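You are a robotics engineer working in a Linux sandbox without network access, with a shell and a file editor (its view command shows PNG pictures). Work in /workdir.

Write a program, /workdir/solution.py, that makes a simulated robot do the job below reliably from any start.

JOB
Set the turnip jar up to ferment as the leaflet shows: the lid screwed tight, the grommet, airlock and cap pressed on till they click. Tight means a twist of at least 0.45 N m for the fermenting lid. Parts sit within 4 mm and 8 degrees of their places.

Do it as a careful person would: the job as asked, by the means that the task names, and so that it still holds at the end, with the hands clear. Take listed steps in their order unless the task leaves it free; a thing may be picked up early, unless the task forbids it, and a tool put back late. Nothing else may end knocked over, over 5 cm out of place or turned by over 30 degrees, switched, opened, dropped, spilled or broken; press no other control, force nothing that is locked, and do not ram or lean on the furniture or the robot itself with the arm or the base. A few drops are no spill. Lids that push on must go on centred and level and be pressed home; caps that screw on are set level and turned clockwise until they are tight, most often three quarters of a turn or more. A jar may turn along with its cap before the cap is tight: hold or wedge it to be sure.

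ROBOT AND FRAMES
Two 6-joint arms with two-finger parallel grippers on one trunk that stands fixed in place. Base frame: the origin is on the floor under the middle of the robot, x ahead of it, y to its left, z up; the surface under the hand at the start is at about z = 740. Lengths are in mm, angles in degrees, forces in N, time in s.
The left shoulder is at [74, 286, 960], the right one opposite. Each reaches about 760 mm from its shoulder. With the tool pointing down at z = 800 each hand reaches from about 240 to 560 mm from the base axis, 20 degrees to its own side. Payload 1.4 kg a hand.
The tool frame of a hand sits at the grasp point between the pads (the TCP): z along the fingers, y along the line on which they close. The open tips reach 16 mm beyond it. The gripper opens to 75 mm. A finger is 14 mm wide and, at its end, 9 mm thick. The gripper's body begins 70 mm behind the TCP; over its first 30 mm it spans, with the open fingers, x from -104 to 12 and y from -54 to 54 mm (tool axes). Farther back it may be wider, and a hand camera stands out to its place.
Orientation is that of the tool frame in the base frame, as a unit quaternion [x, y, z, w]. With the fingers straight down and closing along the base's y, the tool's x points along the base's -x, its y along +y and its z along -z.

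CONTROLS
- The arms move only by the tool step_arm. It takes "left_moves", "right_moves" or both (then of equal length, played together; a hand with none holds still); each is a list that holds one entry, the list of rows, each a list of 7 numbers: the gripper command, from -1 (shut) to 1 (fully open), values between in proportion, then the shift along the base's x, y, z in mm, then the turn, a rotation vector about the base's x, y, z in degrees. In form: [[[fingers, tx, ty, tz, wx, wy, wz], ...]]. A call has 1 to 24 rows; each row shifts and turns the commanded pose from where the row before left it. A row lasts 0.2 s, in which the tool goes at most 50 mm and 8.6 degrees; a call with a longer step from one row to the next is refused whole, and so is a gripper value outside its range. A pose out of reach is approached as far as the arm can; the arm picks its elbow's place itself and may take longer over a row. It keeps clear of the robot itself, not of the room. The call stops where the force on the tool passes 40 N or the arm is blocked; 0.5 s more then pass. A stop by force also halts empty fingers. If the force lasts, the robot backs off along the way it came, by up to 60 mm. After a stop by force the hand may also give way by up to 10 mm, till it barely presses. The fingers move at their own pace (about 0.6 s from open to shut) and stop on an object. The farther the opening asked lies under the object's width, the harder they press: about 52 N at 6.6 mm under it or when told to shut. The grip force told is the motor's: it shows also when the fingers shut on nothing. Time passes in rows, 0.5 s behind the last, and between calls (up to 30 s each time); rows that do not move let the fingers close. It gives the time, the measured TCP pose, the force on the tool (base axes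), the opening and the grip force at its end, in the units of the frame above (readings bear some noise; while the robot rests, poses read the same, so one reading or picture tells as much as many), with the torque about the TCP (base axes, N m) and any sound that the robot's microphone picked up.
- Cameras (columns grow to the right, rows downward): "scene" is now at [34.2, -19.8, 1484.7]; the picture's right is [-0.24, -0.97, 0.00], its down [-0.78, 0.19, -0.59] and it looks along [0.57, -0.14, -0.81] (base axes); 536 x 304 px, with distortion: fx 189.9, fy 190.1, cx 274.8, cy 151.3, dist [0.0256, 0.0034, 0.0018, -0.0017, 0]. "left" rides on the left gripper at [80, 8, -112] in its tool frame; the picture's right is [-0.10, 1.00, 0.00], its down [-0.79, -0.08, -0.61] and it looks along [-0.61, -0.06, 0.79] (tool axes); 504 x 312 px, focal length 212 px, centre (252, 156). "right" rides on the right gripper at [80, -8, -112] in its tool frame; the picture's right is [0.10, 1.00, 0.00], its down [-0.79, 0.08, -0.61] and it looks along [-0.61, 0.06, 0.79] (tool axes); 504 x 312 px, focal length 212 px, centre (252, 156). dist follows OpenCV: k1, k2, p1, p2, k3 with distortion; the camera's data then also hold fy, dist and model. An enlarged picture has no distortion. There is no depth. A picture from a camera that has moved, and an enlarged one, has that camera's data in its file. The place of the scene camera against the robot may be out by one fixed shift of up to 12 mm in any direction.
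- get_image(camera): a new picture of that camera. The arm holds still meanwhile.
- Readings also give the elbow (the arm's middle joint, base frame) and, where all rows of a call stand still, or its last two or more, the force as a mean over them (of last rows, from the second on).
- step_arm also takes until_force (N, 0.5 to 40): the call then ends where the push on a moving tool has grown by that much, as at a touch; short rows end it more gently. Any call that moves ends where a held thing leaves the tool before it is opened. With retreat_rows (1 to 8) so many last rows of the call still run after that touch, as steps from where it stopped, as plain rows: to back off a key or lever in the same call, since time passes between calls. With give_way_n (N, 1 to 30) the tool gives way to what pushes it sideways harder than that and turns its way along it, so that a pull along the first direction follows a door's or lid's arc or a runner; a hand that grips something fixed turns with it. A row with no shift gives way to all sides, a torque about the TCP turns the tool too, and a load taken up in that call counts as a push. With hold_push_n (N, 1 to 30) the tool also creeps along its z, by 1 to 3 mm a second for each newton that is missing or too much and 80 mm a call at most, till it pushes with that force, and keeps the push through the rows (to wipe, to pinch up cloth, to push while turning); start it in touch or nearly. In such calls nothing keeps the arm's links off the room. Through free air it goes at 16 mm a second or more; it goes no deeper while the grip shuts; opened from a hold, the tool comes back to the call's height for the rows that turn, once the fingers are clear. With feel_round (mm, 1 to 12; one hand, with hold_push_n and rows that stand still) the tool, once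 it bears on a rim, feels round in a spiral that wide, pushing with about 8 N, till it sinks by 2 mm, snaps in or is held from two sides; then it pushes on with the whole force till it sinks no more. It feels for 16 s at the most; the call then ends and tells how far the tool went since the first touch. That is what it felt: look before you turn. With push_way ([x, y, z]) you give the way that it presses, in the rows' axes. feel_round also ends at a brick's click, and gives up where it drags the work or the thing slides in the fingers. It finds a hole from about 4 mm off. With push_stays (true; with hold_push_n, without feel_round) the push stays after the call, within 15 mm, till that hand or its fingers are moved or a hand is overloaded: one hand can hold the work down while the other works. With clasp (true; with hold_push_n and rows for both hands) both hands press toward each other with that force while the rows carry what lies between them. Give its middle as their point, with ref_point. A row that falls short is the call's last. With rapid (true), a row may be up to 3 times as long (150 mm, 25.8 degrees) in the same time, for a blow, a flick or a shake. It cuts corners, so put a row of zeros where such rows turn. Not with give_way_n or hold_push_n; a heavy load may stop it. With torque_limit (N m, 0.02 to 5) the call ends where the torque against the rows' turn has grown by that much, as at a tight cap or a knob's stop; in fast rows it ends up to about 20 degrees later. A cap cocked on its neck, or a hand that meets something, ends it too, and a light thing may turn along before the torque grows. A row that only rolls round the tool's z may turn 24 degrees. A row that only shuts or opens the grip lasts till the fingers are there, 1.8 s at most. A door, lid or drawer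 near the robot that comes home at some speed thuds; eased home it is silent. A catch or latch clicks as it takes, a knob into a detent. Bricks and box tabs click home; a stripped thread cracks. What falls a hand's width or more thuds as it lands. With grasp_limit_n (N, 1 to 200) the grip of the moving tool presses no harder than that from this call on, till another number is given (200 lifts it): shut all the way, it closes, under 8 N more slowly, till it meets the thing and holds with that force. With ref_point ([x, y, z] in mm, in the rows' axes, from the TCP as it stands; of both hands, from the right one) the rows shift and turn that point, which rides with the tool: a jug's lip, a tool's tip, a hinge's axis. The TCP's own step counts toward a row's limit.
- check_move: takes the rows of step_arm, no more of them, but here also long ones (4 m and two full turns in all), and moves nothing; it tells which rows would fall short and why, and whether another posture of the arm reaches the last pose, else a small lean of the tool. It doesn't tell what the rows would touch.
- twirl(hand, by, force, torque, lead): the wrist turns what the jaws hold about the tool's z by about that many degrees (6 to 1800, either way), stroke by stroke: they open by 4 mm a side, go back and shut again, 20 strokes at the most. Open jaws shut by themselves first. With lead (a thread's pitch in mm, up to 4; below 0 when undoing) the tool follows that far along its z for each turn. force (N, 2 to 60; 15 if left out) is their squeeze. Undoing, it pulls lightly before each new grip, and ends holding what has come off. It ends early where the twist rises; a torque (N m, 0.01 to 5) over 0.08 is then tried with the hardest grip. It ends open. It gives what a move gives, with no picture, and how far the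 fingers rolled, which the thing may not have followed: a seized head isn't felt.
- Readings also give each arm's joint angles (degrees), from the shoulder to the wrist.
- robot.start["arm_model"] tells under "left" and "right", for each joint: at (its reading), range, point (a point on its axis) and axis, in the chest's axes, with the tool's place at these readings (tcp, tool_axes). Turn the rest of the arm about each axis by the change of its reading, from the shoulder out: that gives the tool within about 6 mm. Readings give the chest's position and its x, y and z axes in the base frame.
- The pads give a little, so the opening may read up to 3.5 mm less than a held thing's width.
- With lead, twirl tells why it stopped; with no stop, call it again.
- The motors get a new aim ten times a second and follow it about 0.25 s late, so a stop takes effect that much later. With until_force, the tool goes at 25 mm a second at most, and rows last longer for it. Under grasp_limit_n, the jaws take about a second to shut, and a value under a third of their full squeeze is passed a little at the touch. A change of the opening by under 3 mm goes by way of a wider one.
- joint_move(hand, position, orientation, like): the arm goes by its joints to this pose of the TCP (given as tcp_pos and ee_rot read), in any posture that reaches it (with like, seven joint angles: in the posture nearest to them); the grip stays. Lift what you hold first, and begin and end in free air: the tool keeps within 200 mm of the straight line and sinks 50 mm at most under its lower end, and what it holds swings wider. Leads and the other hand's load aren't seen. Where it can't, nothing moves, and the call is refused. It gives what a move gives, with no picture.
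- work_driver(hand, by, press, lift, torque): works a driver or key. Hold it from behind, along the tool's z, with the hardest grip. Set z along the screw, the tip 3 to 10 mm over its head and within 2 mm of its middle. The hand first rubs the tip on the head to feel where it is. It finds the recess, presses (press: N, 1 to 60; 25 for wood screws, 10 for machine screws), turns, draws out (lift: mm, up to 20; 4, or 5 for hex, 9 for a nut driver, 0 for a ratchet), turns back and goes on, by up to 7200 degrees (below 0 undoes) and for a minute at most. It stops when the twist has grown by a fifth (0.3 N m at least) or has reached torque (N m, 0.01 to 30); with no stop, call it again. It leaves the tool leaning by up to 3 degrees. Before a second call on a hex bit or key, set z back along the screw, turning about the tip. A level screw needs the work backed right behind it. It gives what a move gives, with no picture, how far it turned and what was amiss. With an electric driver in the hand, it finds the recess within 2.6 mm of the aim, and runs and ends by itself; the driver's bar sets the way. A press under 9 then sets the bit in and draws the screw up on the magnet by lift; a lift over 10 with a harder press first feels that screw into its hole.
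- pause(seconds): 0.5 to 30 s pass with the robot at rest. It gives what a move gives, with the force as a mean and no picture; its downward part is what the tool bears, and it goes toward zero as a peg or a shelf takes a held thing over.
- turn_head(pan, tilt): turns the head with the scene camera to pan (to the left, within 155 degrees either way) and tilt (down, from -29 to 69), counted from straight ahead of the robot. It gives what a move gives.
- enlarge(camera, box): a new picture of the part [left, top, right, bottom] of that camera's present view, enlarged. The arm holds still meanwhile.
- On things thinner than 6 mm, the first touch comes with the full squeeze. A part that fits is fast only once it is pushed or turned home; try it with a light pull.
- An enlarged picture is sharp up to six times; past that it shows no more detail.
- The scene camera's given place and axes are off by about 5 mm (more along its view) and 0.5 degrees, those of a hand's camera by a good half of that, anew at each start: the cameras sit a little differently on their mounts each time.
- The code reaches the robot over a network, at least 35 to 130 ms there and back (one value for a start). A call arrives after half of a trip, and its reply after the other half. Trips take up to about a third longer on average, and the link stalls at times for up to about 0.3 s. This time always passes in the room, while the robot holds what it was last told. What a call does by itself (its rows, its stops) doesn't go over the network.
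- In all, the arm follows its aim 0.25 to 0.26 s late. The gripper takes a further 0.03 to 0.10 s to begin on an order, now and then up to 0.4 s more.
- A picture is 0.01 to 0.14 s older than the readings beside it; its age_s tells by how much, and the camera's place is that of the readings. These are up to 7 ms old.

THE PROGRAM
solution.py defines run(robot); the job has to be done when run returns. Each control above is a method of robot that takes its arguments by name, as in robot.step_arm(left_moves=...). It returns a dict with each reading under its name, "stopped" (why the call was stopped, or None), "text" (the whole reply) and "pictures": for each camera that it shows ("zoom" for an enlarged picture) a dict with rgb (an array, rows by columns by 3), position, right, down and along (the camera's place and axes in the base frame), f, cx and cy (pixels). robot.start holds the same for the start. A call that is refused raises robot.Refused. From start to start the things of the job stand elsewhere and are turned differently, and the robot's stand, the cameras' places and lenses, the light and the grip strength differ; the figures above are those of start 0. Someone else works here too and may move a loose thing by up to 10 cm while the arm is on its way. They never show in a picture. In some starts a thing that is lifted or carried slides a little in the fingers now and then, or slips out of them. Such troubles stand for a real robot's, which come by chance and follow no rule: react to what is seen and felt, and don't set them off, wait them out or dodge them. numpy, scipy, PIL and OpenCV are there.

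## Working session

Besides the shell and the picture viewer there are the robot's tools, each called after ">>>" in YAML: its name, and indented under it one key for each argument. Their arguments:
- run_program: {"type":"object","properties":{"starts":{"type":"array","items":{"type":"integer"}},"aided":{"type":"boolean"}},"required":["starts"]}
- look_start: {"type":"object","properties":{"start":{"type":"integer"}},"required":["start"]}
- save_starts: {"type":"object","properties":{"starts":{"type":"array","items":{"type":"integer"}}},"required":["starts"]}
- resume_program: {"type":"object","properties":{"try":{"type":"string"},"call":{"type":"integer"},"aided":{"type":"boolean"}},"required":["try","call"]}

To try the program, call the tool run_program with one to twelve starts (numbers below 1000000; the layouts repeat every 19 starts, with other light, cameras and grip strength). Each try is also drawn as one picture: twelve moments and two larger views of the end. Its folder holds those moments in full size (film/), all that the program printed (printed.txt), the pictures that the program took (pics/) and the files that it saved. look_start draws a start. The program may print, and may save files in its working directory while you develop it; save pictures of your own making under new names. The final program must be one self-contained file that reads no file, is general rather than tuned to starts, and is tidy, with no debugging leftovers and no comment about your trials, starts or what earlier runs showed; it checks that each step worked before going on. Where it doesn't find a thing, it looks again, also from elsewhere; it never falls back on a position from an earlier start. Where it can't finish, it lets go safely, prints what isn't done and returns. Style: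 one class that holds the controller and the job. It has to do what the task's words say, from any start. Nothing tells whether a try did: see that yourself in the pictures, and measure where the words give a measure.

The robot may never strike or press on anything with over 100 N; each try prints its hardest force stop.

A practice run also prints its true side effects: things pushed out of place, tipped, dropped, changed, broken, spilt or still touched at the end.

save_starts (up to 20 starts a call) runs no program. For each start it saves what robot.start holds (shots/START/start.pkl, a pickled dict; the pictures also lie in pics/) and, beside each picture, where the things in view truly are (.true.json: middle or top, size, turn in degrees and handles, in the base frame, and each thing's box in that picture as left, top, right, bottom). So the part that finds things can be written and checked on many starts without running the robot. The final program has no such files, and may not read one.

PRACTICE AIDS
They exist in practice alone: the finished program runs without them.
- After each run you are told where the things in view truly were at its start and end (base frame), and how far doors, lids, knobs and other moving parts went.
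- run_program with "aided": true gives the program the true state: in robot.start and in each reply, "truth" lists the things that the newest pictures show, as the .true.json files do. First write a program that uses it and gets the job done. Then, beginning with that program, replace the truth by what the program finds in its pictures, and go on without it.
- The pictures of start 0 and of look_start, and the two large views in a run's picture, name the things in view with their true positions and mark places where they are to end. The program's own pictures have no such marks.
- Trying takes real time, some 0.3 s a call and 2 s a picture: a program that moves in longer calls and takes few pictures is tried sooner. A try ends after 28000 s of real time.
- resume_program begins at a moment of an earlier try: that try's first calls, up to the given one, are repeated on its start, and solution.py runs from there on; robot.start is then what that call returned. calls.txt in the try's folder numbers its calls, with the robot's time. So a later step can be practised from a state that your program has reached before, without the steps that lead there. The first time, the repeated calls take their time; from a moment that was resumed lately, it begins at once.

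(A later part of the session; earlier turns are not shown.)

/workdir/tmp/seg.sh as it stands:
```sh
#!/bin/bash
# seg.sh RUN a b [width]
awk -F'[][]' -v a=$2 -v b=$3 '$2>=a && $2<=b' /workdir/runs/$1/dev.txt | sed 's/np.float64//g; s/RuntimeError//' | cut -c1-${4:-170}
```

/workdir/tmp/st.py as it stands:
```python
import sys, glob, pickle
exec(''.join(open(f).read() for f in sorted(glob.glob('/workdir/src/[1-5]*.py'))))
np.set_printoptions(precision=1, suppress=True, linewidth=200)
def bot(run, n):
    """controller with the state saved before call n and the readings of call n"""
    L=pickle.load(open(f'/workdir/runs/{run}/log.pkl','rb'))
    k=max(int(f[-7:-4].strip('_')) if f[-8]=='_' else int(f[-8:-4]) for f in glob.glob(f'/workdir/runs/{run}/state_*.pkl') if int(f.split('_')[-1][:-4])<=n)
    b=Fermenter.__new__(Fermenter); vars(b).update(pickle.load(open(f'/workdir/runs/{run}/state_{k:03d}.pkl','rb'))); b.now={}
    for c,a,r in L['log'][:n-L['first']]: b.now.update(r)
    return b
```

>>> run_program:
  starts: [95,99,103,104]
  aided: true

```text
start 95: the program ran to its end; ended at 1122 s after 543 calls; force stops 0; side effects: none; picture: runs/055_start95/film.png
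truly, at the start (base frame, mm): turnip jar middle [545.0, -4.0, 815.0], turned 78.0 degrees; pickle follower middle [309.0, 190.0, 768.0], turned 14.0 degrees; stoneware weight middle [352.0, 22.0, 747.0], turned -129.0 degrees; stoneware weight middle [321.0, 309.0, 752.0], turned 110.0 degrees; jar gasket middle [527.0, 177.0, 761.0], turned -89.0 degrees; airlock bell middle [315.0, -85.0, 757.0], turned 97.0 degrees; fermenting lid middle [613.0, -346.0, 763.0], turned 91.0 degrees; lid grommet middle [442.0, -222.0, 758.0], turned 144.0 degrees; airlock cup middle [438.0, -285.0, 782.0], turned 110.0 degrees; airlock cap middle [447.0, -412.0, 747.0], turned 142.0 degrees; grey fermenting board middle [476.0, -255.0, 754.0], turned -90.0 degrees; white fermenting board middle [471.0, 231.0, 748.0], turned -89.0 degrees
truly, at the end (base frame, mm): turnip jar middle [541.0, -10.0, 815.0], turned 61.0 degrees; pickle follower middle [549.0, 9.0, 862.0], turned -52.0 degrees; stoneware weight middle [549.0, 9.0, 849.0], turned -125.0 degrees; stoneware weight middle [550.0, 8.0, 863.0], turned 104.0 degrees; jar gasket middle [551.0, 9.0, 888.0], turned -126.0 degrees; airlock bell middle [549.0, 7.0, 951.0], turned 127.0 degrees; fermenting lid middle [551.0, 9.0, 895.0], turned -71.0 degrees; lid grommet middle [551.0, 9.0, 914.0], turned 174.0 degrees; airlock cup middle [551.0, 9.0, 940.0], turned 43.0 degrees; airlock cap middle [551.0, 9.0, 973.0], turned 121.0 degrees; grey fermenting board middle [480.0, -257.0, 754.0], turned -90.0 degrees; white fermenting board middle [471.0, 231.0, 748.0], turned -89.0 degrees
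398:cup is not where it was seen | 543:The jar is set up.

start 99: the program ran to its end; ended at 356 s after 242 calls; force stops 0; side effects: none; picture: runs/055_start99/film.png
truly, at the start (base frame, mm): turnip jar middle [580.0, -63.0, 815.0], turned -151.0 degrees; pickle follower middle [424.0, 5.0, 768.0], turned 157.0 degrees; stoneware weight middle [471.0, 290.0, 753.0], turned 128.0 degrees; stoneware weight middle [482.0, 105.0, 755.0], turned 101.0 degrees; jar gasket middle [590.0, 109.0, 761.0], turned -89.0 degrees; airlock bell middle [369.0, -266.0, 751.0], turned 87.0 degrees; fermenting lid middle [571.0, -266.0, 766.0], turned 3.0 degrees; lid grommet middle [378.0, -320.0, 750.0], turned -98.0 degrees; airlock cup middle [444.0, -209.0, 782.0], turned -38.0 degrees; airlock cap middle [540.0, -465.0, 747.0], turned -172.0 degrees; grey fermenting board middle [525.0, -288.0, 754.0], turned -90.0 degrees; white fermenting board middle [534.0, 163.0, 748.0], turned -89.0 degrees
truly, at the end (base frame, mm): turnip jar middle [580.0, -62.0, 815.0], turned -151.0 degrees; pickle follower middle [563.0, -69.0, 862.0], turned 146.0 degrees; stoneware weight middle [567.0, -84.0, 883.0], turned -22.0 degrees; stoneware weight middle [563.0, -68.0, 849.0], turned 77.0 degrees; jar gasket middle [589.0, 110.0, 761.0], turned -89.0 degrees; airlock bell middle [369.0, -266.0, 751.0], turned 87.0 degrees; fermenting lid middle [571.0, -266.0, 766.0], turned 3.0 degrees; lid grommet middle [378.0, -320.0, 750.0], turned -98.0 degrees; airlock cup middle [444.0, -209.0, 782.0], turned -38.0 degrees; airlock cap middle [540.0, -465.0, 747.0], turned -172.0 degrees; grey fermenting board middle [525.0, -288.0, 754.0], turned -90.0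 degrees
181:weight is not to be seen in its place | 194:no way to bring weight to jar | 202:no way to bring weight to jar | 210:no way to bring weight to jar | 218:no way to bring weight to jar | 226:no way to bring weight to jar | 234:no way to bring weight to jar | 242:no way to bring weight to jar | 242:Not done: weight, gasket, lid, grommet, cup, bell, cap, tigh

start 103: the program ran to its end; ended at 802 s after 429 calls; force stops 0; side effects: none; picture: runs/055_start103/film.png
truly, at the start (base frame, mm): turnip jar middle [597.0, 12.0, 815.0], turned 0.0 degrees; pickle follower middle [361.0, 26.0, 764.0], turned -19.0 degrees; stoneware weight middle [483.0, 246.0, 755.0], turned -136.0 degrees; stoneware weight middle [365.0, 209.0, 747.0], turned 95.0 degrees; jar gasket middle [581.0, 160.0, 761.0], turned -90.0 degrees; airlock bell middle [527.0, -121.0, 757.0], turned -34.0 degrees; fermenting lid middle [569.0, -232.0, 766.0], turned 156.0 degrees; lid grommet middle [398.0, -67.0, 750.0], turned -17.0 degrees; airlock cup middle [379.0, -207.0, 774.0], turned 42.0 degrees; airlock cap middle [534.0, -371.0, 755.0], turned 44.0 degrees; white fermenting board middle [526.0, 215.0, 748.0], turned -90.0 degrees; grey fermenting board middle [526.0, -255.0, 754.0], turned -90.0 degrees
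truly, at the end (base frame, mm): turnip jar middle [597.0, 11.0, 815.0], turned 0.0 degrees; pickle follower middle [611.0, 19.0, 862.0], turned -17.0 degrees; stoneware weight middle [613.0, 22.0, 884.0], turned 135.0 degrees; stoneware weight middle [633.0, 2.0, 865.0], turned 49.0 degrees; jar gasket middle [581.0, 160.0, 761.0], turned -90.0 degrees; airlock bell middle [527.0, -121.0, 757.0], turned -34.0 degrees; fermenting lid middle [569.0, -232.0, 766.0], turned 156.0 degrees; lid grommet middle [398.0, -67.0, 750.0], turned -17.0 degrees; airlock cup middle [379.0, -207.0, 774.0], turned 42.0 degrees; airlock cap middle [534.0, -371.0, 755.0], turned 44.0 degrees; grey fermenting board middle [526.0, -255.0, 754.0], turned -90.0 degrees
87:follower is not to be seen in its place | 161:weight is not to be seen in its place | 177:weight is not to be seen in its place | 191:weight is not to be seen in its place | 223:weight does not go in | 247:weight does not go in | 296:weight does not go in | 322:weight does not go in | 422:weight is not to be seen in its place | 429:Not done: weight, weight, gasket, lid, grommet, cup, bell, c

start 104: the program ran to its end; ended at 515 s after 304 calls; force stops 0; side effects: none; picture: runs/055_start104/film.png
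truly, at the start (base frame, mm): turnip jar middle [433.0, 38.0, 815.0], turned -89.0 degrees; pickle follower middle [521.0, 350.0, 772.0], turned -7.0 degrees; stoneware weight middle [268.0, 322.0, 747.0], turned -108.0 degrees; stoneware weight middle [297.0, 61.0, 747.0], turned -176.0 degrees; jar gasket middle [481.0, 210.0, 761.0], turned -90.0 degrees; airlock bell middle [523.0, 36.0, 757.0], turned 1.0 degrees; fermenting lid middle [421.0, -228.0, 766.0], turned -104.0 degrees; lid grommet middle [360.0, -40.0, 750.0], turned 145.0 degrees; airlock cup middle [274.0, -265.0, 774.0], turned -78.0 degrees; airlock cap middle [530.0, -43.0, 747.0], turned -98.0 degrees; grey fermenting board middle [426.0, -205.0, 754.0], turned -90.0 degrees; white fermenting board middle [426.0, 265.0, 748.0], turned -90.0 degrees
truly, at the end (base frame, mm): turnip jar middle [433.0, 38.0, 815.0], turned -88.0 degrees; pickle follower middle [437.0, 13.0, 862.0], turned -50.0 degrees; stoneware weight middle [437.0, 13.0, 863.0], turned 101.0 degrees; stoneware weight middle [437.0, 14.0, 849.0], turned 165.0 degrees; jar gasket middle [481.0, 210.0, 761.0], turned -90.0 degrees; airlock bell middle [523.0, 36.0, 757.0], turned 1.0 degrees; fermenting lid middle [421.0, -228.0, 766.0], turned -104.0 degrees; lid grommet middle [360.0, -40.0, 750.0], turned 145.0 degrees; airlock cup middle [274.0, -265.0, 774.0], turned -78.0 degrees; airlock cap middle [530.0, -43.0, 747.0], turned -98.0 degrees; white fermenting board middle [426.0, 265.0, 748.0], turned -90.0 degrees; grey fermenting board middle [426.0, -205.0, 754.0], turned -90.0 degrees
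 in its place | 186:follower is not to be seen in jar | 202:follower is not to be seen in jar | 218:follower is not to be seen in jar | 234:follower is not to be seen in jar | 250:follower is not to be seen in jar | 266:follower is not to be seen in jar | 282:follower is not to be seen in jar | 298:follower is not to be seen in jar | 304:Not done: gasket, lid, grommet, cup, bell, cap, tightening l
```

```bash
cd /workdir; for r in 99 104; do echo == $r; tmp/seg.sh 055_start$r 50 204 170 | grep -v -E 'inspect|onward|closed end' | cut -c1-160; done
```

```text
== 99
[50] calib right [ 0.  -0.1  0.3  1.9 -0.6  2.9  8.2 -8.4 -1.5] [-3.   2.2  2.5] [ 3.8 15.8 11.9 11.1  8.3  9.2] 23
[59] survey fol wei wei gas lid gro cup bel_T86 cap jar [560.6 -76.  815.1] 28 True
[59] seek fol wei wei gas lid gro cup bel_T86 cap
[59] --- step 0 follower 72s cpu28
[63] pick follower hd41 right L13 a0 r0 tilt35 cost-1.4 to hd30 
[70] grasp follower gap 10.4 [-1.  -1.1 -2. ] [2.1, 1.3, 0.5]
[72] load sc0.92/0.85 n1 gap 10.4 [ 8.4  0.1 14.6] phi35 [423.    4.3 814. ] T8.5 err[-2.  -1.7  0. ] T7 y157
[75] sight jar sc0.79/0.46 [563.3 -76.5 811.4] T0.3 err[ 2.2 -3.  -3.6] T0 y-151
[78] load sc0.90/0.84 n1 gap 10.0 [ 8.1 -0.3 14.5] phi35 [562.6 -78.5 916.4] T0.5 err[ 0.6 -4.5 -1.6] T2 y147
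[79] refit jar sc0.65/0.39 [562.6 -75.8 813.7] T0.9 err[ 1.4 -2.3 -1.3] T0 y-151 
[83] enter True [-2.4  0.5 37.3] 52.0
[85]   lean 1.0  [-0.1  1.8 -0.3] [-2.8, -1.4, 0.4] [562.6 -73.8 860.4] T0.4 err[-0.4 -3.8 -2.6] T2 y147
[89] refit jar sc0.79/0.38 [562.6 -74.3 811. ] T0.8 err[ 1.4 -0.9 -4. ] T0 y-151 
[89] confirm follower sc0.95/0.57 off [-0.5  1.4  2.3] [562.1 -73.  860.3] T1.6 err[-0.9 -3.  -1.7] T0 y147
[89] --- step 1 weight 140s cpu35
[95] pick weight hd50 right L2 a0 r0 tilt30 cost-1.0 to hd30 
[103] grasp weight gap 53.4 [-0.6 -0.5  2.1] [4.5, 3.5, -0.4]
[105] load sc0.86/0.80 n1 gap 53.4 [ 2.1 -0.2 12.5] phi29 [477.2 102.5 792.9] T1.5 err[-1.8 -0.5  0.9] T1 y101
[107] sight jar sc0.74/0.69 [562.8 -75.8 811.6] T1.1 err[ 1.6 -2.4 -3.4] T0 y-151
[110] load sc0.88/0.81 n1 gap 52.6 [ 1.6 -0.1 14.3] phi28 [558.4 -75.9 894.6] T0.7 err[ 1.4 -3.9 -2.4] T1 y77
[111] refit follower sc0.87/0.75 [562.2 -74.  860.7] T1.5 err[-0.8 -4.  -1.3] T0 y147 [-0.6  1.8]
[113] load sc0.86/0.80 n1 gap 52.6 [ 1.8 -0.2 13.9] phi28 [563.  -73.5 906.4] T1.8 err[ 1.  -4.5 -2.6] T2 y77
[114] refit follower sc0.87/0.91 [562.6 -74.5 860.6] T1.4 err[-0.4 -4.5 -1.4] T0 y147 [-0.2  1.3]
[116] enter True [ 0.3  0.1 36.9] 45.0
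[118]   creep 2 from [0.3 1.7 0.9] to [0.7 0.7 1.4] lowest 0.9
[123] refit follower sc0.93/0.62 [562.2 -72.9 859.7] T1.8 err[ 0.2 -2.9 -2.3] T0 y147 [-0.6  3. ]
[123] confirm weight sc0.71/0.79 off [ 0.8  1.1 -1.4] [563.2 -71.4 845.3] T0.9 err[ 0.2 -2.4 -3.7] T0 y77
[123] --- step 2 weight 208s cpu43
[129] pick weight hd69 left L2 a0 r0 tilt45 cost0.4 to hd-40 
[136] grasp weight gap 53.2 [ 0.2 -0.1 -0.2] [-0.5, 0.2, -0.2]
[138] load sc0.84/0.77 n1 gap 53.2 [0.7 0.1 9.6] phi45 [468.3 294.  791.4] T15.5 err[-1.7  3.  -2.6] T15 y128
[141] sight jar sc0.73/0.56 [559.5 -76.2 816.7] T1.4 err[-1.7 -3.8  1.7] T0 y-151
[144] load sc0.82/0.77 n1 gap 53.2 [ 0.2 -0.2 10.4] phi45 [556.4 -73.  906. ] T1.7 err[-0.6  0.   3. ] T3 y17
[145] refit follower sc0.87/0.68 [561.  -70.  865.7] T2.6 err[-2.   0.   3.7] T0 y147 [1.5 6.3]
[147] load sc0.82/0.78 n1 gap 53.2 [ 0.3 -0.4 10.7] phi45 [560.1 -68.3 901.8] T2.1 err[-0.9 -1.3  2.8] T1 y17
[148] refit follower sc0.90/0.61 [560.  -70.8 866.4] T2.7 err[-3.  -0.8  4.4] T0 y147 [0.4 5.4]
[150] enter True [ 0.7 -0.6 26.5] 31.0
[176]   creep 26 from [1.1 4.9 4.6] to [ 0.5 -1.   3.1] lowest 3.1
[181] refit follower sc0.76/0.24 [560.  -70.9 865.8] T2.8 err[-3.  -1.9  3.8] T0 y146 [0.5 5.3]
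[181] confirm weight sc0.37/0.71 off [ 4.5 -0.8 -1.4] [564.5 -71.7 865.4] T9.8 err[ 1.5 -3.7 16.4] T0 y77
[181] RAISE step ('the weight is not to be seen in its place') sc0.35/0.91
[181] >> Trouble: the weight is not to be seen in its place
[184] --- step 2 weight 310s cpu51
[194] survey wei_T105 gas lid gro cup bel_T86 cap jar [559.5 -76.2 816.7] 30 True
[194] RAISE step ('no way to bring the weight to the jar') sc0.94/1.00
[194] >> Trouble: no way to bring the weight to the jar
[194] --- step 2 weight 316s cpu60
[202] survey wei_T105 gas lid gro cup bel_T86 cap jar [559.5 -76.2 816.7] 30 True
[202] RAISE step ('no way to bring the weight to the jar') sc0.94/1.00
[202] >> Trouble: no way to bring the weight to the jar
[202] --- step 2 weight 316s cpu66
== 104
[50] survey fol wei wei gas lid gro cup cap jar [437.7  16.6 815. ] 90 True
[51] vantage right [525.9 -83.7 899. ]
[52] seek fol wei wei gas lid gro cup cap bel
[52] --- step 0 follower 79s cpu23
[57] pick follower hd-0 left L13 a0 r0 tilt30 cost-1.5 to hd-40 
[64] grasp follower gap 9.9 [ 1.9 -0.6  1.1] [0.9, -0.5, 0.2]
[66] load sc0.90/0.86 n1 gap 10.2 [10. -0. 20.] phi30 [521.2 348.  816.1] T1.5 err[1.2 0.  1.1] T0 y-10
[69] sight jar sc0.83/0.43 [429.3  10.  816. ] T1.6 err[-4.1 -6.5  1. ] T0 y-89
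[72] load sc0.90/0.85 n1 gap 10.2 [10.5 -0.1 20.2] phi30 [427.9   9.4 924.4] T0.2 err[-2.1 -2.6  2.4] T3 y-51
[73] refit jar sc0.69/0.35 [431.7  11.1 816.4] T1.3 err[-1.6 -5.4  1.4] T0 y-89 
[75] load sc0.89/0.85 n1 gap 10.2 [10.6 -0.1 20.1] phi30 [432.9  11.6 925.8] T0.0 err[-2.1 -2.4  2.8] T3 y-50
[76] refit jar sc0.64/0.34 [431.4  12.3 816.8] T0.7 err[-2.  -4.2  1.8] T0 y-89 
[79] enter True [-0.2  0.4 40.4] 52.0
[81]   lean 1.0  [-0.8 -0.4  1.8] [-0.2, 0.4, 0.6] [430.6  11.9 865.6] T0.2 err[-3.4 -4.1  1.6] T3 y-51
[85] refit jar sc0.84/0.39 [430.8  10.  817. ] T1.0 err[-2.6 -6.5  2. ] T0 y-89 
[85] confirm follower sc0.94/0.65 off [-0.9  1.   2.1] [429.9  10.9 866.1] T2.3 err[-3.1 -5.1  4.1] T0 y-51
[85] --- step 1 weight 154s cpu30
[91] pick weight hd60 right L2 a0 r0 tilt25 cost-1.2 to hd40 
[98] grasp weight gap 53.2 [-0.2  0.5  1.4] [-0.4, -1.1, -0.5]
[100] load sc0.86/0.81 n1 gap 53.2 [ 3.   1.1 10.4] phi26 [296.1  58.6 786.9] T1.7 err[ 2.1 -0.4  1.9] T1 y-176
[102] sight jar sc0.68/0.74 [436.6  14.6 815.5] T0.8 err[ 3.2 -1.9  0.5] T0 y-89
[105] load sc0.86/0.80 n1 gap 53.2 [ 3.3  0.8 10.4] phi25 [434.   14.5 904.6] T0.5 err[ 3.  -2.5  0.6] T1 y163
[106] refit follower sc0.92/0.85 [435.   14.  864.2] T1.4 err[ 2.  -2.   2.2] T0 y-51 [-1.6 -0.5]
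[110] enter True [ 1.1 -0.1 38.2] 45.0
[119]   creep 9 from [-0.4 -0.3  2.2] to [ 0.  -0.   1.3] lowest 1.3
[124] refit follower sc0.81/0.93 [442.4  22.3 864.2] T1.6 err[ 2.4 -3.7  2.2] T0 y-52 [5.8 7.7]
[124] confirm weight sc0.77/0.88 off [ 0.8  0.8 -1.3] [443.3  23.4 850. ] T0.7 err[ 2.3 -2.6  1. ] T0 y163
[124] --- step 2 weight 231s cpu37
[130] pick weight hd0 left L2 a0 r0 tilt-10 cost2.6 to hd-152 
[137] grasp weight gap 53.4 [2.2 0.5 1. ] [1.3, 0.5, 1.5]
[139] load sc0.75/0.89 n1 gap 53.4 [ 3.1 -0.1 11.8] phi-10 [265.5 323.8 788.5] T1.2 err[-0.5  1.8 -0.5] T0 y-108
[142] sight jar sc0.87/0.57 [433.   14.9 815.6] T0.6 err[-0.4 -1.6  0.6] T0 y-89
[145] load sc0.80/0.88 n1 gap 53.4 [ 3.3 -0.5 11.3] phi-9 [437.8  24.4 906. ] T1.8 err[-2.2  0.4  1. ] T2 y101
[146] refit follower sc0.97/0.58 [438.   25.2 865.1] T1.4 err[-2.  -0.8  3.1] T0 y-52 [ 5.  10.3]
[148] enter True [-0.7 -0.9 23.6] 31.0
[161]   creep 13 from [4.3 9.4 1.6] to [ 0.1 -1.3  0.6] lowest 0.6
[166] refit follower sc0.35/0.98 [435.6  24.3 865.3] T1.0 err[-1.4 11.3  3.3] T0 y-50 [ 5.  10.3]
[166] confirm weight sc0.37/0.93 off [ 6.3  4.9 11. ] [444.2  30.1 877. ] T3.1 err[ 7.2 17.1 14. ] T0 y101
[166] RAISE step ('the weight is not to be seen in its place') sc0.68/0.97
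[166] >> Trouble: the weight is not to be seen in its place
[169] --- step 2 weight 316s cpu45
[180] survey gas lid gro cup bel cap jar [433.   14.9 815.6] 89 True
[181] vantage left [427.4  33.3 948. ]
[182] sight jar sc0.72/0.62 [432.6  12.8 816.9] T0.9 err[-1.2 -3.7  1.9] T0 y-88
[183] refit follower sc0.40/0.71 [440.1  21.8 866.4] T4.3 err[3.1 8.8 4.4] T0 y-50 [ 5.  10.3]
[183] confirm weight sc0.70/0.93 off [ -1.7 -13.2  -1.9] [435.9   9.9 865.5] T1.2 err[-1.1 -3.1  2.5] T0 y101
[183] --- step 3 gasket 336s cpu50
[184] vantage left [447.   65.8 950.8]
[185] sight jar sc0.80/0.69 [434.4  15.3 815.3] T0.7 err[ 0.6 -1.2  0.3] T0 y-88
[186] refit jar sc0.83/0.69 [434.5  15.3 815.6] T0.6 err[ 0.7 -1.2  0.6] T0 y-88 
[186] refit follower sc0.36/0.93 [442.9  21.4 864.8] T1.5 err[5.9 8.4 2.8] T0 y-50 [ 5.  10.3]
[186] RAISE step ('the follower is not to be seen in the jar') sc0.36/0.93
[186] >> Trouble: the follower is not to be seen in the jar
[188] --- step 3 gasket 349s cpu52
[198] survey gas lid gro cup bel cap jar [434.5  15.3 815.6] 90 True
[200] vantage left [451.7  71.3 948.4]
[201] sight jar sc0.81/0.70 [434.3  14.4 815.7] T1.2 err[ 0.6 -2.1  0.7] T0 y-88
[202] refit jar sc0.74/0.70 [434.7  14.4 815.3] T1.3 err[ 0.9 -2.1  0.3] T0 y-88 
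[202] refit follower sc0.35/0.96 [441.4  20.7 864.6] T2.6 err[4.4 7.7 2.6] T0 y-50 [ 5.  10.3]
[202] RAISE step ('the follower is not to be seen in the jar') sc0.35/0.96
[202] >> Trouble: the follower is not to be seen in the jar
[204] --- step 3 gasket 372s cpu56
```

```bash
cd /workdir && tmp/seg.sh 055_start103 50 260 170 | grep -v -E 'inspect|onward|closed end|RAISE' | cut -c1-160
```

```text
[50] calib right [-0.  -0.1  0.2  1.1  0.3 -1.7  3.3 -1.9  0.6] [-0.2 -1.  -0.5] [ 5.1 14.9 12.9 12.1  9.4  8.8] 23
[59] survey fol wei wei gas lid gro cup bel cap jar [615.1  12.2 815.1] 180 True
[59] seek fol wei wei gas lid gro cup bel cap
[59] --- step 0 follower 75s cpu32
[63] pick follower hd-40 left L13 a0 r0 tilt45 cost-0.9 to hd-30 
[70] grasp follower gap 10.2 [ 1.2 -1.3  0.7] [-1.3, 0.2, 0.3]
[72] load sc0.83/0.86 n1 gap 10.2 [11.9 -0.5 15.5] phi44 [356.6  27.8 810.9] T1.1 err[-3.4  2.8  0.9] T1 y-19
[74] sight jar sc0.84/0.46 [618.3  15.3 813.7] T0.9 err[-0.2  3.3 -1.3] T0 y0
[77] load sc0.88/0.86 n1 gap 10.3 [11.9 -0.5 15.7] phi44 [616.9  15.3 920.9] T0.4 err[-2.1  4.3  1.9] T2 y-9
[78] refit jar sc0.67/0.31 [616.1  14.2 816.9] T0.7 err[-2.4  2.2  1.9] T0 y0 
[81] enter True [-0.5 -0.8 45.4] 52.0
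[83]   lean 1.0  [-2.6  0.3  0.5] [1.6, -0.7, -0.3] [613.6  14.5 864.2] T0.1 err[-2.4  4.5  1.2] T2 y-9
[87] refit jar sc0.90/0.28 [617.9  12.9 815. ] T0.9 err[-0.6  0.9  0. ] T0 y0 
[87] confirm follower sc0.95/0.18 off [-2.1 -1.1  0.6] [615.4  12.  862.9] T1.6 err[-0.6  2.   0.9] T0 y-10
[87] >> Trouble: the follower is not to be seen in its place
[89] --- step 0 follower 148s cpu39
[99] survey wei wei gas lid gro cup bel cap jar [617.6  13.1 815.3] 181 True
[100] vantage left [589.6  26.2 930.4]
[102] sight jar sc0.76/0.61 [616.9  15.2 815.5] T1.0 err[-1.6  3.2  0.5] T0 y0
[103] refit jar sc0.76/0.61 [616.9  15.2 815.4] T0.8 err[-1.6  3.2  0.4] T0 y0 
[103] confirm follower sc0.90/0.89 off [-2.5 -0.5  1.1] [614.4  14.6 863.6] T1.9 err[-1.6  4.6  1.6] T0 y-10
[103] --- step 1 weight 163s cpu45
[108] pick weight hd0 left L2 a0 r0 tilt45 cost-0.2 to hd-30 
[115] grasp weight gap 53.1 [-0.1  1.   0.8] [-1.0, -0.2, -0.6]
[117] load sc0.84/0.79 n1 gap 53.1 [ 2.6 -0.3  9.9] phi46 [356.9 211.6 790.4] T1.1 err[-6.1  2.6 -0.6] T1 y95
[120] sight jar sc0.77/0.57 [616.3  13.6 814.7] T0.7 err[-2.2  1.6 -0.3] T0 y0
[123] load sc0.81/0.80 n1 gap 53.1 [ 2.5 -0.  10.6] phi46 [613.3  13.3 899. ] T0.6 err[-0.7  6.3  1. ] T1 y65
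[124] refit follower sc0.88/0.92 [614.1  16.3 864.7] T1.7 err[-1.9  6.3  2.7] T0 y-10 [-2.2  2.8]
[129]   lean 3.0 2.5 [-4.2  2.1 -5.1] [-0.1, 0.7, 1.2] [609.9  18.3 888.3] T0.9 err[-1.1  5.3 -0.7] T0 y65
[129] enter True [-4.2  2.1 36.7] 45.0
[156]   creep 27 from [-6.4  4.7  0.6] to [ 1.6 -0.8  2.4] lowest 0.6
[161] refit follower sc0.98/0.16 [604.6  19.7 863.9] T2.0 err[-3.4  3.7  1.9] T0 y-12 [-11.7   6.1]
[161] confirm weight sc0.46/0.04 off [-0.6  0.2 -1.9] [604.4  19.6 848.9] T0.6 err[-27.6  18.6 -16.1] T133 y50
[161] >> Trouble: the weight is not to be seen in its place
[164] --- step 1 weight 273s cpu52
[174] survey wei gas lid gro cup bel cap jar [616.3  13.6 814.7] 181 True
[175] vantage right [546.1 -12.1 966.1]
[176] sight jar sc0.74/0.65 [617.    9.3 817.9] T0.8 err[-1.5 -1.7  2.9] T0 y0
[177] refit follower sc0.87/0.68 [606.3  12.7 865.8] T2.3 err[-1.7 -3.3  3.8] T0 y-12 [-10.7   3.4]
[177] confirm weight sc0.33/0.89 off [-0.2  0.6  1.8] [606.6  13.7 854.6] T8.9 err[-25.4  12.7 -10.4] T133 y50
[177] >> Trouble: the weight is not to be seen in its place
[179] --- step 1 weight 299s cpu63
[188] survey wei gas lid gro cup bel cap jar [617.    9.3 817.9] 178 True
[189] vantage left [544.   48.5 961.6]
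[190] sight jar sc0.80/0.70 [615.9  13.4 815. ] T0.7 err[-2.6  2.4 -0. ] T0 y0
[191] refit follower sc0.96/0.82 [604.7  18.8 863.4] T2.2 err[-3.3  2.8  1.4] T0 y-12 [-11.2   5.5]
[191] confirm weight sc0.35/0.90 off [-5.6 -7.1  1.8] [599.4  11.3 852.2] T8.7 err[-32.6  10.3 -12.8] T133 y50
[191] >> Trouble: the weight is not to be seen in its place
[193] --- step 1 weight 320s cpu71
[202] survey wei gas lid gro cup bel cap jar [615.9  13.4 815. ] 181 True
[204] pick weight hd0 left L2 a0 r0 tilt45 cost0.3 to hd10 
[211] grasp weight gap 52.9 [0.8 0.7 1.1] [0.2, -0.3, -0.3]
[213] load sc0.82/0.79 n1 gap 52.9 [ 3.2 -0.2 10. ] phi45 [475.2 250.6 796.8] T0.8 err[-5.8  3.6 -0.2] T1 y-135
[215] sight jar sc0.80/0.64 [614.9  13.8 814.9] T0.4 err[-3.6  2.8 -0.1] T0 y0
[218] load sc0.83/0.80 n1 gap 52.9 [ 3.  -0.6 10.2] phi46 [604.7  18.7 904.7] T2.0 err[-1.3  3.7  0.7] T2 y-126
[219] refit follower sc0.76/0.83 [605.3  19.1 864.3] T1.3 err[-2.7  3.1  2.3] T0 y-12 [-9.6  5.3]
[222]   lean 3.0 2.5 [-1.   0.8 -0.5] [-3.4, 2.5, 0.0] [604.6  19.9 894.2] T1.2 err[-1.4  4.9 -0.8] T2 y-126
[223]   lean 4.0 4.5 [-1.8 -0.2  0.5] [-2.6, 2.2, 3.0] [603.8  18.9 893.7] T1.2 err[-1.2  3.9 -1.3] T2 y-126
[223] enter False [-1.8 -0.2 42.4] 45.0
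[223] >> Trouble: the weight does not go in
[225] --- step 1 weight 389s cpu82
[235] survey gas lid gro cup bel cap jar [614.9  13.8 814.9] 181 True
[238] sight jar sc0.80/0.59 [615.8  13.6 816. ] T0.9 err[-2.7  1.6  1. ] T0 y0
[241] load sc0.81/0.79 n1 gap 52.9 [ 3.2 -0.2 10.4] phi45 [604.6  19.6 900.2] T0.9 err[-1.4  5.6  2.2] T1 y164
[242] refit follower sc0.85/0.92 [605.6  21.5 865.1] T2.3 err[-2.4  5.5  3.1] T0 y-12 [-10.2   8. ]
[246]   lean 3.0 2.5 [-3.5  2.9  1.7] [1.3, 0.2, 2.4] [602.1  24.1 897.8] T1.8 err[-1.9  4.1  0.8] T1 y165
[247]   lean 4.0 4.5 [-5.4  3.6  0.4] [-4.7, 1.3, 1.5] [600.2  24.8 897.1] T1.4 err[-2.8  3.8  0.1] T1 y165
[247] enter False [-5.4  3.6 45.2] 45.0
[247] >> Trouble: the weight does not go in
[249] --- step 1 weight 438s cpu88
[259] survey gas lid gro cup bel cap jar [615.8  13.6 816. ] 181 True
```

```bash
cd /workdir && ls -a | head -40; sed -n '/^PARTS/,/^}/p' src/40_arm.py; grep -n "def part\|def holds" -A12 src/40_arm.py | head -60; cat tmp/tl.py tmp/q.py; python tmp/tl.py 055_start104 106 124 follower,weight | cut -c1-170; python tmp/q.py 055_start104 108 123 right
```

```text
.
..
build.sh
calib_prof.py
dat.py
devlib.py
ev.py
kin.py
mont.py
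pics
pt.py
runs
rv.py
shots
solution.py
src
start0
sv.py
tmp
tr.py
vdev.py
vt.py
PARTS = {
    'follower': handling(12.0, (37.0, 28.0), meet=52.0, lean=45.0, press=1.0, play=(8.0, 12.0)),
    'weight': handling(54.0, (8.5,), meet=45.0, lean=45.0, stop=36.0, play=(9.0, 13.0)),
    'gasket': handling(10.0, (9.0,), meet=7.5, lean=65.0, press=4.0, aside=40.0, play=(3.2, 3.2)),
    'lid': handling(52.0, (29.5,), meet=16.0, lean=45.0, stop=6.4, press=4.0, play=(3.5, 5.0)),
    'grommet': handling(26.0, (22.0, 14.0), meet=10.5, lean=12.0, press=13.0, tips=8.0, ends=True),
    'cup': handling(36.0, (40.0,), meet=19.0, lean=0.0, press=8.0, tilt=70.0, tips=27.0),
    'bell': handling(21.0, (30.0, 17.0), meet=39.0, lean=15.0, stop=16.0, tilt=95.0, play=(5.0, 8.0), ends=True),
    'cap': handling(42.0, (8.5,), meet=9.0, lean=45.0, stop=4.0, press=12.0, tips=16.0, ends=True),
}
238:def holds(name):
239-    """The ways to hold a part: the pads' level over its middle, their offset from its axis, and the tool's roll."""
240-    part, height = PARTS[name], SHAPES[name].height
241-    found = [Data(level=level - height / 2, aside=side * part.aside, roll=0.0, width=part.width)
242-             for level in part.levels for side in ((-1, 1) if part.aside else (0,))]
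243-    return found + [Data(level=0.0, aside=0.0, roll=90.0, width=height)] * part.ends
244-
245-
246-def tool_at(at, hold, axes):
247-    """Place of the tool that holds a part so, with these axes."""
248-    return at.at + hold.level * at.axis + hold.aside * axes[..., 1] - axes @ PAD
249-
250-
"""tl.py RUN a b names: timeline of calls with tool poses and true places"""
exec(open('tmp/st.py').read())
run,a,b=sys.argv[1],int(sys.argv[2]),int(sys.argv[3]); names=sys.argv[4].split(',')
P=pickle.load(open(f'runs/{run}/log.pkl','rb')); L=P['log']; B=bot(run,a)
for n in range(a,b+1):
    c,k,r=L[n-1-P['first']]; B.now.update(r)
    t=[]
    for x in r.get('truth') or []:
        nm=x['name'].split()[-1]
        if nm in names: t.append(f"{nm[:3]}{np.array(x['centre'])+(21.5*level(x['yaw']) if nm=='jar' else 0)}T{x['tilt']}y{x['yaw']:.0f}")
    if c=='step_arm':
        h='left' if 'left_moves' in k else 'right'; T=B.tool(h)
        print(n,h[0],len(k[h+'_moves'][0]),T.at,'hd%.0f t%.0f'%(heading_of(T.axes[:,2]-T.axes[:,0]),angle(T.axes[:,2],-UP)),'g',B.gap(h),np.array(r[h+'_force']),r.get('heard') or '',*t)
    elif len(sys.argv)>5: print(n,c,*t)
import pickle,numpy as np,sys,glob
sys.path.insert(0,'.')
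import solution as S
import __main__
np.set_printoptions(precision=2,suppress=True,linewidth=200)
run,a,b,hand=sys.argv[1],int(sys.argv[2]),int(sys.argv[3]),sys.argv[4]
L=pickle.load(open(f'runs/{run}/log.pkl','rb')); f=L['first']
st=pickle.load(open(sorted(glob.glob(f'runs/{run}/state_*.pkl'))[-1],'rb'))
err=st['cameras'][hand].error
from scipy.spatial.transform import Rotation as R
prev=None
for n in range(a,b+1):
    c,k,r=L['log'][n-f-1]
    if hand+'_moves' not in k: continue
    q=S.inverse(hand,np.array(r[hand+'_tcp_pos']),R.from_quat(r[hand+'_ee_rot']).as_matrix())
    T=S.forward(hand,q,err)
    rows=np.array(k[hand+"_moves"][0]); print(n,len(rows),T.at+T.axes@S.PAD,"dq",(q-prev)[:4] if prev is not None else "","cmd",rows[:,1:4].sum(0).round(1),r[hand+"_force"][2]); prev=q
print(st['arms'][hand].friction)
107 r 12 [431.6  13.  910.1] hd40 t27 g 53.2 [-1.  -0.7 -1.6]  fol[433.  16. 862.]T0y-51 wei[268. 322. 747.]T0y-108 wei[430.  17. 895.]T1y164
108 r 11 [434.   15.2 916.6] hd40 t28 g 53.2 [3.4 2.8 0.6]  fol[433.  16. 862.]T0y-51 wei[268. 322. 747.]T0y-108 wei[433.  20. 902.]T2y164
109 r 11 [431.2  12.8 911.3] hd40 t27 g 53.2 [-0.4 -0.9 -1.8]  fol[433.  16. 862.]T0y-51 wei[268. 322. 747.]T0y-108 wei[429.  17. 897.]T1y164
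110 r 12 [433.8  13.6 902.9] hd39 t27 g 53.2 [ 2.   1.9 -0.4]  fol[433.  17. 862.]T0y-51 wei[268. 322. 747.]T0y-108 wei[432.  18. 888.]T2y163
111 r 3 [433.6  13.6 902.8] hd39 t27 g 53.2 [ 3.6  3.7 -0.1]  fol[433.  17. 862.]T0y-51 wei[268. 322. 747.]T0y-108 wei[432.  18. 888.]T2y163
112 r 3 [434.4  14.2 902.9] hd39 t28 g 53.2 [3.8 3.3 0.8]  fol[433.  18. 862.]T0y-51 wei[268. 322. 747.]T0y-108 wei[433.  18. 888.]T2y163
113 r 3 [434.2  14.4 902.8] hd39 t28 g 53.2 [ 0.6 -0.1 -0.1]  fol[433.  18. 862.]T0y-51 wei[268. 322. 747.]T0y-108 wei[433.  18. 888.]T2y163
114 r 3 [434.2  14.4 902.7] hd39 t28 g 53.2 [1.3 1.8 0.3]  fol[433.  18. 862.]T0y-51 wei[268. 322. 747.]T0y-108 wei[433.  18. 888.]T2y163
115 r 3 [434.4  14.  902.5] hd39 t28 g 53.2 [-0.2 -0.3 -0.3]  fol[433.  18. 862.]T0y-51 wei[268. 322. 747.]T0y-108 wei[433.  18. 888.]T2y163
116 r 3 [434.1  14.3 902.4] hd39 t27 g 53.2 [-0.8  0.4 -0.1]  fol[433.  18. 862.]T0y-51 wei[268. 322. 747.]T0y-108 wei[433.  18. 888.]T2y163
117 r 3 [434.   14.3 902.4] hd39 t27 g 53.2 [0.1 0.1 0.9]  fol[433.  18. 862.]T0y-51 wei[268. 322. 747.]T0y-108 wei[433.  18. 888.]T2y163
118 r 3 [434.2  13.9 902.2] hd39 t28 g 53.2 [-0.4 -0.8  0.5]  fol[433.  18. 862.]T0y-51 wei[268. 322. 747.]T0y-108 wei[433.  18. 888.]T2y163
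119 r 3 [434.1  13.9 902. ] hd39 t27 g 53.2 [0.2 1.4 1.7]  fol[433.  18. 862.]T0y-51 wei[268. 322. 747.]T0y-108 wei[433.  18. 888.]T2y163
120 r 3 [433.9  14.3 902.5] hd39 t27 g 53.2 [-1.5 -0.4 -2.1]  fol[433.  18. 862.]T0y-51 wei[268. 322. 747.]T0y-108 wei[433.  18. 888.]T2y163
121 r 3 [434.1  13.6 902.6] hd39 t27 g 57.1 [ 0.3  0.3 -1.8]  fol[440.  26. 862.]T0y-52 wei[268. 322. 747.]T0y-108 wei[441.  26. 849.]T0y163
122 r 3 [434.3  13.4 902.7] hd39 t27 g 36.3 [0.6 1.4 0.3]  fol[440.  26. 862.]T0y-52 wei[268. 322. 747.]T0y-108 wei[441.  26. 849.]T0y163
123 r 11 [435.6  14.  948.6] hd39 t28 g 36.3 [-0.6 -0.6 -0.8]  fol[440.  26. 862.]T0y-52 wei[268. 322. 747.]T0y-108 wei[441.  26. 849.]T0y163
108 11 [437.25  15.63 905.22] dq  cmd [1.1 0.7 3.5] 0.6
109 11 [434.42  13.09 899.97] dq [-0.01 -0.17  1.29 -0.48] cmd [-1.3 -1.6 -2.8] -1.8
110 12 [437.01  13.91 891.54] dq [-0.03  0.47  1.27 -2.14] cmd [  1.4   0.8 -10.7] -0.4
111 3 [436.91  13.91 891.44] dq [ 0.01 -0.02  0.05 -0.03] cmd [ 0.4  0.3 -1.6] -0.1
112 3 [437.73  14.52 891.59] dq [ 0.02  0.01  0.01 -0.26] cmd [ 0.4  0.3 -1.6] 0.8
113 3 [437.52  14.71 891.47] dq [ 0.08  0.04 -0.06  0.06] cmd [-0.2 -0.2 -1.8] -0.1
114 3 [437.52  14.71 891.37] dq [ 0.    0.    0.02 -0.02] cmd [-0.2 -0.2 -1.8] 0.3
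115 3 [437.72  14.31 891.16] dq [-0.11  0.06 -0.07  0.1 ] cmd [-0.2 -0.2 -1.8] -0.3
116 3 [437.41  14.61 891.05] dq [ 0.1   0.02 -0.01  0.02] cmd [-0.2 -0.2 -1.8] -0.1
117 3 [437.31  14.61 891.05] dq [ 0.01 -0.02  0.03 -0.01] cmd [-0.2 -0.2 -1.8] 0.9
118 3 [437.52  14.21 890.87] dq [-0.1  -0.07  0.16 -0.14] cmd [ 0.1 -0.6 -1.8] 0.5
119 3 [437.41  14.2  890.62] dq [ 0.03  0.15 -0.24  0.26] cmd [-0.2 -0.2 -1.8] 1.7
120 3 [437.21  14.61 891.15] dq [ 0.07 -0.11  0.1  -0.11] cmd [ 1.8  1.3 16.9] -2.1
121 3 [437.45  13.88 891.23] dq [ 0.01 -0.08  0.12 -0.05] cmd [0. 0. 0.] -1.8
122 3 [437.64  13.68 891.33] dq [-0.09  0.06 -0.14  0.13] cmd [0. 0. 0.] 0.3
123 11 [439.07  14.42 937.22] dq [-0.04 -0.59 -9.38  9.59] cmd [ 0.2  0.1 44. ] -0.8
[0.43 1.42 1.28 1.2  0.93 0.81]
```

```bash
cd /workdir && python tmp/tl.py 055_start99 149 180 follower,weight | sed 's/wei\[563. -6[0-9]. 849.\]T0y7[0-9]//' | cut -c1-150 | awk 'NR<4 || NR%3==0 || NR>27'; python tmp/tl.py 055_start103 125 160 follower,weight | sed 's/wei\[483[^ ]* 246. 755.\]T0y-136//' | cut -c1-150 | awk 'NR<7 || NR%3==0 || NR>30'; grep -h -E 'enter (True|False).* (45|31).0|confirm weight' runs/04[3-6]*/dev.txt runs/052*/dev.txt | cut -c1-100 | awk '/enter/{e=$0; getline; print e, "|", $4,$5,$6,$7,$8,$9,$10}' | cut -c1-120 | head -70
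```

```text
149 l 11 [555.3 -63.9 908. ] hd-40 t47 g 53.2 [ 2.5 -0.7 -0.5]  fol[563. -70. 862.]T0y147 wei[562. -68. 899.]T2y17 
150 l 13 [555.1 -64.9 900.1] hd-40 t48 g 53.2 [-2.7  1.2 -1.1]  fol[562. -70. 862.]T0y147 wei[562. -69. 892.]T2y17 
151 l 3 [554.9 -65.6 900.5] hd-40 t48 g 53.2 [-0.4  1.  -1.4]  fol[562. -70. 862.]T0y147 wei[562. -69. 892.]T2y17 
154 l 3 [552.7 -68.4 900.4] hd-41 t48 g 53.2 [-2.5  1.9 -0.7]  fol[562. -70. 862.]T0y147 wei[560. -72. 892.]T2y17 
157 l 3 [555.8 -71.6 902.9] hd-41 t49 g 53.2 [-2.9  2.   0.7]  fol[562. -70. 862.]T0y147 wei[564. -76. 895.]T4y17 
160 l 3 [556.6 -71.9 901.3] hd-41 t49 g 53.2 [-0.7  1.   1.6]  fol[562. -70. 862.]T0y147 wei[564. -76. 894.]T4y17 
163 l 3 [556.5 -71.7 901.2] hd-41 t49 g 53.2 [-0.7  1.6  0.9]  fol[562. -70. 862.]T0y147 wei[564. -76. 894.]T4y17 
166 l 3 [556.1 -71.1 900.6] hd-41 t49 g 53.2 [-2.9  2.6 -0.4]  fol[562. -70. 862.]T0y147 wei[564. -76. 894.]T4y17 wei[562. -69. 849.]T0y77
169 l 3 [555.  -70.4 899.8] hd-41 t48 g 53.2 [-3.1  2.4  1.7]  fol[562. -70. 862.]T0y147 wei[563. -75. 893.]T3y17 wei[562. -69. 849.]T0y77
172 l 3 [555.  -70.4 899.5] hd-41 t48 g 53.2 [-3.4  2.4  2.7]  fol[562. -70. 862.]T0y147 wei[563. -75. 893.]T3y17 wei[562. -69. 849.]T0y77
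175 l 3 [554.8 -70.3 898.8] hd-41 t48 g 53.2 [-3.3  0.6  4.9]  fol[562. -70. 862.]T0y147 wei[563. -75. 893.]T3y17 wei[562. -69. 849.]T0y77
176 l 3 [554.5 -70.6 898.6] hd-41 t48 g 53.2 [-3.   1.7  6. ]  fol[562. -70. 862.]T0y147 wei[563. -75. 893.]T3y17 wei[562. -69. 849.]T0y77
177 l 3 [555.1 -71.1 902.4] hd-41 t48 g 53.2 [ 1.9 -0.3  0.6]  fol[562. -70. 862.]T0y147 wei[563. -75. 893.]T3y17 wei[562. -69. 849.]T0y77
178 l 3 [555.3 -70.9 902.7] hd-41 t48 g 56.8 [ 0.2  0.  -0.7]  fol[562. -70. 862.]T0y147 wei[563. -88. 883.]T90y-7 wei[562. -69. 849.]T0y77
179 l 3 [555.5 -70.8 902.8] hd-41 t48 g 36.1 [ 2.4 -1.6  0.1]  fol[563. -69. 862.]T0y146 wei[567. -84. 883.]T90y-22 
180 l 11 [558.2 -72.4 948.6] hd-41 t49 g 36.1 [-3.4  3.1 -2.1]  fol[563. -69. 862.]T0y146 wei[567. -84. 883.]T90y-22 
125 l 13 [608.8  20.1 906.8] hd-30 t47 g 53.1 [-0.9 -0.1 -1.7]  fol[616.  10. 862.]T0y-10  wei[614.  11. 897.]T1y65
126 l 11 [611.7  18.  920.5] hd-30 t49 g 53.1 [-1.2  1.3 -1.3]  fol[616.  10. 862.]T0y-10  wei[618.  10. 911.]T3y65
127 l 15 [608.1  20.2 904.9] hd-30 t47 g 53.1 [-4.6  1.5 -1.9]  fol[616.  10. 862.]T0y-10  wei[614.  12. 895.]T1y65
128 l 10 [611.8  18.8 903.3] hd-30 t48 g 53.1 [ 0.2  0.3 -0.1]  fol[616.  10. 862.]T0y-10  wei[618.  10. 894.]T2y65
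129 l 22 [605.3  21.4 897.2] hd-30 t46 g 53.1 [-0.1  0.7  1.2]  fol[612.  13. 862.]T0y-10  wei[611.  13. 889.]T0y65
130 l 3 [605.1  20.9 897.4] hd-30 t46 g 53.1 [ 2.7 -1.5  2.5]  fol[612.  13. 862.]T0y-10  wei[611.  13. 889.]T0y65
133 l 3 [607.8  18.7 899.2] hd-30 t47 g 53.1 [-3.6  2.   0.4]  fol[612.  13. 862.]T0y-10  wei[614.  12. 890.]T1y65
136 l 3 [613.4  16.  902.4] hd-30 t48 g 53.1 [-3.4  2.1  0.3]  fol[614.  12. 862.]T0y-10  wei[620.   9. 894.]T2y65
139 l 3 [613.9  15.7 901.5] hd-30 t49 g 53.1 [-4.6  3.3  1.3]  fol[614.  12. 862.]T0y-10  wei[621.   8. 893.]T3y65
142 l 3 [613.8  15.6 901.3] hd-30 t49 g 53.1 [-5.5  2.8  0.3]  fol[614.  11. 862.]T0y-10  wei[621.   8. 893.]T3y65
145 l 3 [613.4  15.3 900.7] hd-30 t49 g 53.1 [-6.1  2.8  1.4]  fol[614.  11. 862.]T0y-10  wei[621.   8. 893.]T3y65
148 l 3 [613.   16.1 900.5] hd-30 t48 g 53.1 [-5.9  3.8  2. ]  fol[614.  11. 862.]T0y-10  wei[620.   8. 893.]T2y65
151 l 3 [612.8  16.  899.9] hd-30 t48 g 53.1 [-6.5  3.   3.6]  fol[614.  11. 862.]T0y-10  wei[620.   8. 893.]T2y65
154 l 3 [613.   16.3 899.3] hd-30 t48 g 53.1 [-3.   1.6  4.9]  fol[614.  11. 862.]T0y-10  wei[620.   8. 893.]T2y65
155 l 3 [613.   16.2 899. ] hd-30 t48 g 53.1 [-7.1  3.6  4.8]  fol[614.  11. 862.]T0y-10  wei[620.   8. 893.]T2y65
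156 l 3 [613.1  16.  898.8] hd-30 t48 g 53.1 [-5.5  3.   6.4]  fol[614.  11. 862.]T0y-10  wei[620.   8. 893.]T2y65
157 l 3 [613.9  15.4 902.5] hd-30 t48 g 53.1 [-7.3  2.5 -2.2]  fol[614.  11. 862.]T0y-10  wei[621.   8. 893.]T2y65
158 l 3 [614.5  16.6 903.2] hd-30 t48 g 57.0 [-2.2  1.  -0.4]  fol[608.  16. 862.]T0y-12  wei[632.   1. 865.]T133y50
159 l 3 [614.5  16.5 903.4] hd-30 t48 g 36.3 [-1.   1.3 -1.2]  fol[608.  16. 862.]T0y-12  wei[632.   1. 865.]T133y50
160 l 11 [619.2  14.6 955.2] hd-30 t50 g 36.3 [ 3.2 -1.1  1.1]  fol[608.  16. 862.]T0y-12  wei[632.   1. 865.]T133y50
[109] enter True [-0.6  0.8 36. ] 45.0 | sc0.71/0.86 off [ 0.9 -0. -1.2] [506.5
[144] enter True [ 0.3 -0.1 25. ] 31.0 | sc0.82/0.83 off [-0.5 -0.3 -1.4] [503.8 47.8
[111] enter True [-0.1  0.7 35.4] 45.0 | sc0.68/0.85 off [ 0.6 -0.9 -1.3] [429.2
[146] enter True [ 1.  -0.9 25.8] 31.0 | sc0.75/0.87 off [ 1.1 -1.1 -1.3] [427.1
[102] enter True [-0.5 -0.1 37.4] 45.0 | sc0.70/0.88 off [ 0.5 -0.3 -1.1] [456.4
[136] enter True [-0.8  0.1 23.5] 31.0 | sc0.79/0.86 off [ 0.6 1.2 -1.6] [452.9
[111] enter True [-1.1 -0.3 35.4] 45.0 | sc0.68/0.85 off [ 0.6 -1.1 -1.4] [480.3
[142] enter True [-0.3  0.6 24.3] 31.0 | sc0.78/0.86 off [ 1.3 -1.4 -1.5] [480.
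[109] enter True [ 1.  -0.5 40.4] 45.0 | sc0.69/0.88 off [-0.3 0.5 -1.1] [484.4 10.3
[143] enter True [ 0.1  0.2 20.4] 31.0 | sc0.79/0.87 off [ 1.1 -0.7 -1. ]
[112] enter True [-0.6  0.  35.9] 45.0 | sc0.67/0.87 off [-0. 0.8 -1.2] [ 428.8
[145] enter True [-0.3 -0.6 24.4] 31.0 | sc0.79/0.84 off [ 0.4 -0.5 -1.1] [
[107] enter True [-0.3  0.8 38.7] 45.0 | sc0.73/0.64 off [-0.2 0.4 -1. ] [500.4
[138] enter True [-0.1  0.1 22.2] 31.0 | sc0.80/0.90 off [ 0.7 -0.3 -1.1] [501.6
[104] enter True [-0.4 -0.1 39.2] 45.0 | sc0.73/0.87 off [ 0.7 0.5 -0.9] [411.6
[135] enter True [-1.6  0.3 23.7] 31.0 | sc0.81/0.87 off [ 1.4 -0.7 -1.2] [409.6
[148] enter True [-0.8  0.7 40.1] 45.0 | sc0.67/0.84 off [ 1. 0.8 -1.1] [561.5
[181] enter True [-0.1  0.3 19.7] 31.0 | sc0.82/0.73 off [ 1.5 -1.4 -1.2] [562.5
[114] enter True [-7.3  4.7 34.4] 45.0 | sc0.68/0.88 off [ 0.4 -0.1 -1.1] [487.1
[149] enter True [ 0.8  0.8 20. ] 31.0 | sc0.79/0.88 off [ 0.7 -0.9 -1.1] [485.5
[107] enter True [-0.4  0.8 38.9] 45.0 | sc0.72/0.86 off [ 0.7 -0.9 -1.4] [408.2
[159] enter True [-0.  -1.1 25.1] 31.0 | sc0.78/0.90 off [ 0.7 -0.7 -1.1] [407.1
[116] enter True [-6.5  3.4 37.7] 45.0 | sc0.68/0.77 off [ 0.5 -0.5 -1.2] [621.6
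[167] enter True [-1.8  1.4 19.5] 31.0 | sc0.74/0.73 off [ 2.1 -1.3 -1.4] [621.4
[127] enter True [-1.   1.9 34.1] 45.0 | sc0.70/0.74 off [ 1.3 -0.3 -1.5] [553.
[163] enter True [-0.4  1.  22.4] 31.0 | sc0.81/0.87 off [ 1.2 -1.2 -1.3] [553.1
[111] enter True [ 0.1 -0.  34.4] 45.0 | sc0.65/0.84 off [ 1.2 -0.8 -1.8] [483.7
[141] enter True [ 1.5 -1.4 23.3] 31.0 | sc0.75/0.87 off [ 1.3 -0.8 -1.3] [483.9
[104] enter True [-0.7  0.8 36. ] 45.0 | sc0.65/0.88 off [ 0.5 -0.4 -0.7] [342.4
[135] enter True [-0.3  0.5 22.2] 31.0 | sc0.78/0.88 off [ 1. -0.8 -1.3] [343.2
[106] enter True [-0.5  1.1 36.5] 45.0 | sc0.69/0.88 off [ 0.2 0.3 -1.3] [408.4
[136] enter True [-1.  -1.1 23.1] 31.0 | sc0.74/0.87 off [ 1. -0.8 -1.3] [407.4
[108] enter True [-5.4  2.4 36.4] 45.0 | sc0.70/0.80 off [ 0.7 -1.2 -1.4] [553.1
[144] enter True [-0.4  0.5 24.6] 31.0 | sc0.78/0.86 off [ 1.1 -0.9 -1.5] [553.4
[141] enter True [-2.7 -0.6 37.2] 45.0 | sc0.25/0.83 off [-0.6 0.8 -0.5] [549.5 -78.3
[199] enter False [ 0.9 -0.9 42.5] 45.0 | [-1.1 1.1 42.6] 45.0   
[270] enter False [-2.  -0.4 43.7] 45.0 | [-0.7 0.1 40.1] 45.0   
[166] enter True [-0.3 -0.1 39.5] 45.0 | sc0.76/0.46 off [ 1. 0.4 -0.9] [620.6
[249] enter True [-1.7  1.4 23.4] 31.0 | sc0.76/0.74 off [ 0.6 0.2 -0.4] [623.1
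[110] enter True [ 0.8 -1.2 36.1] 45.0 | sc0.67/0.88 off [-0.2 0.4 -1.2] [408.2 -30.8
[139] enter True [ 0.6 -0.9 26.3] 31.0 | sc0.76/0.90 off [ 0.4 -0.3 -1. ]
```

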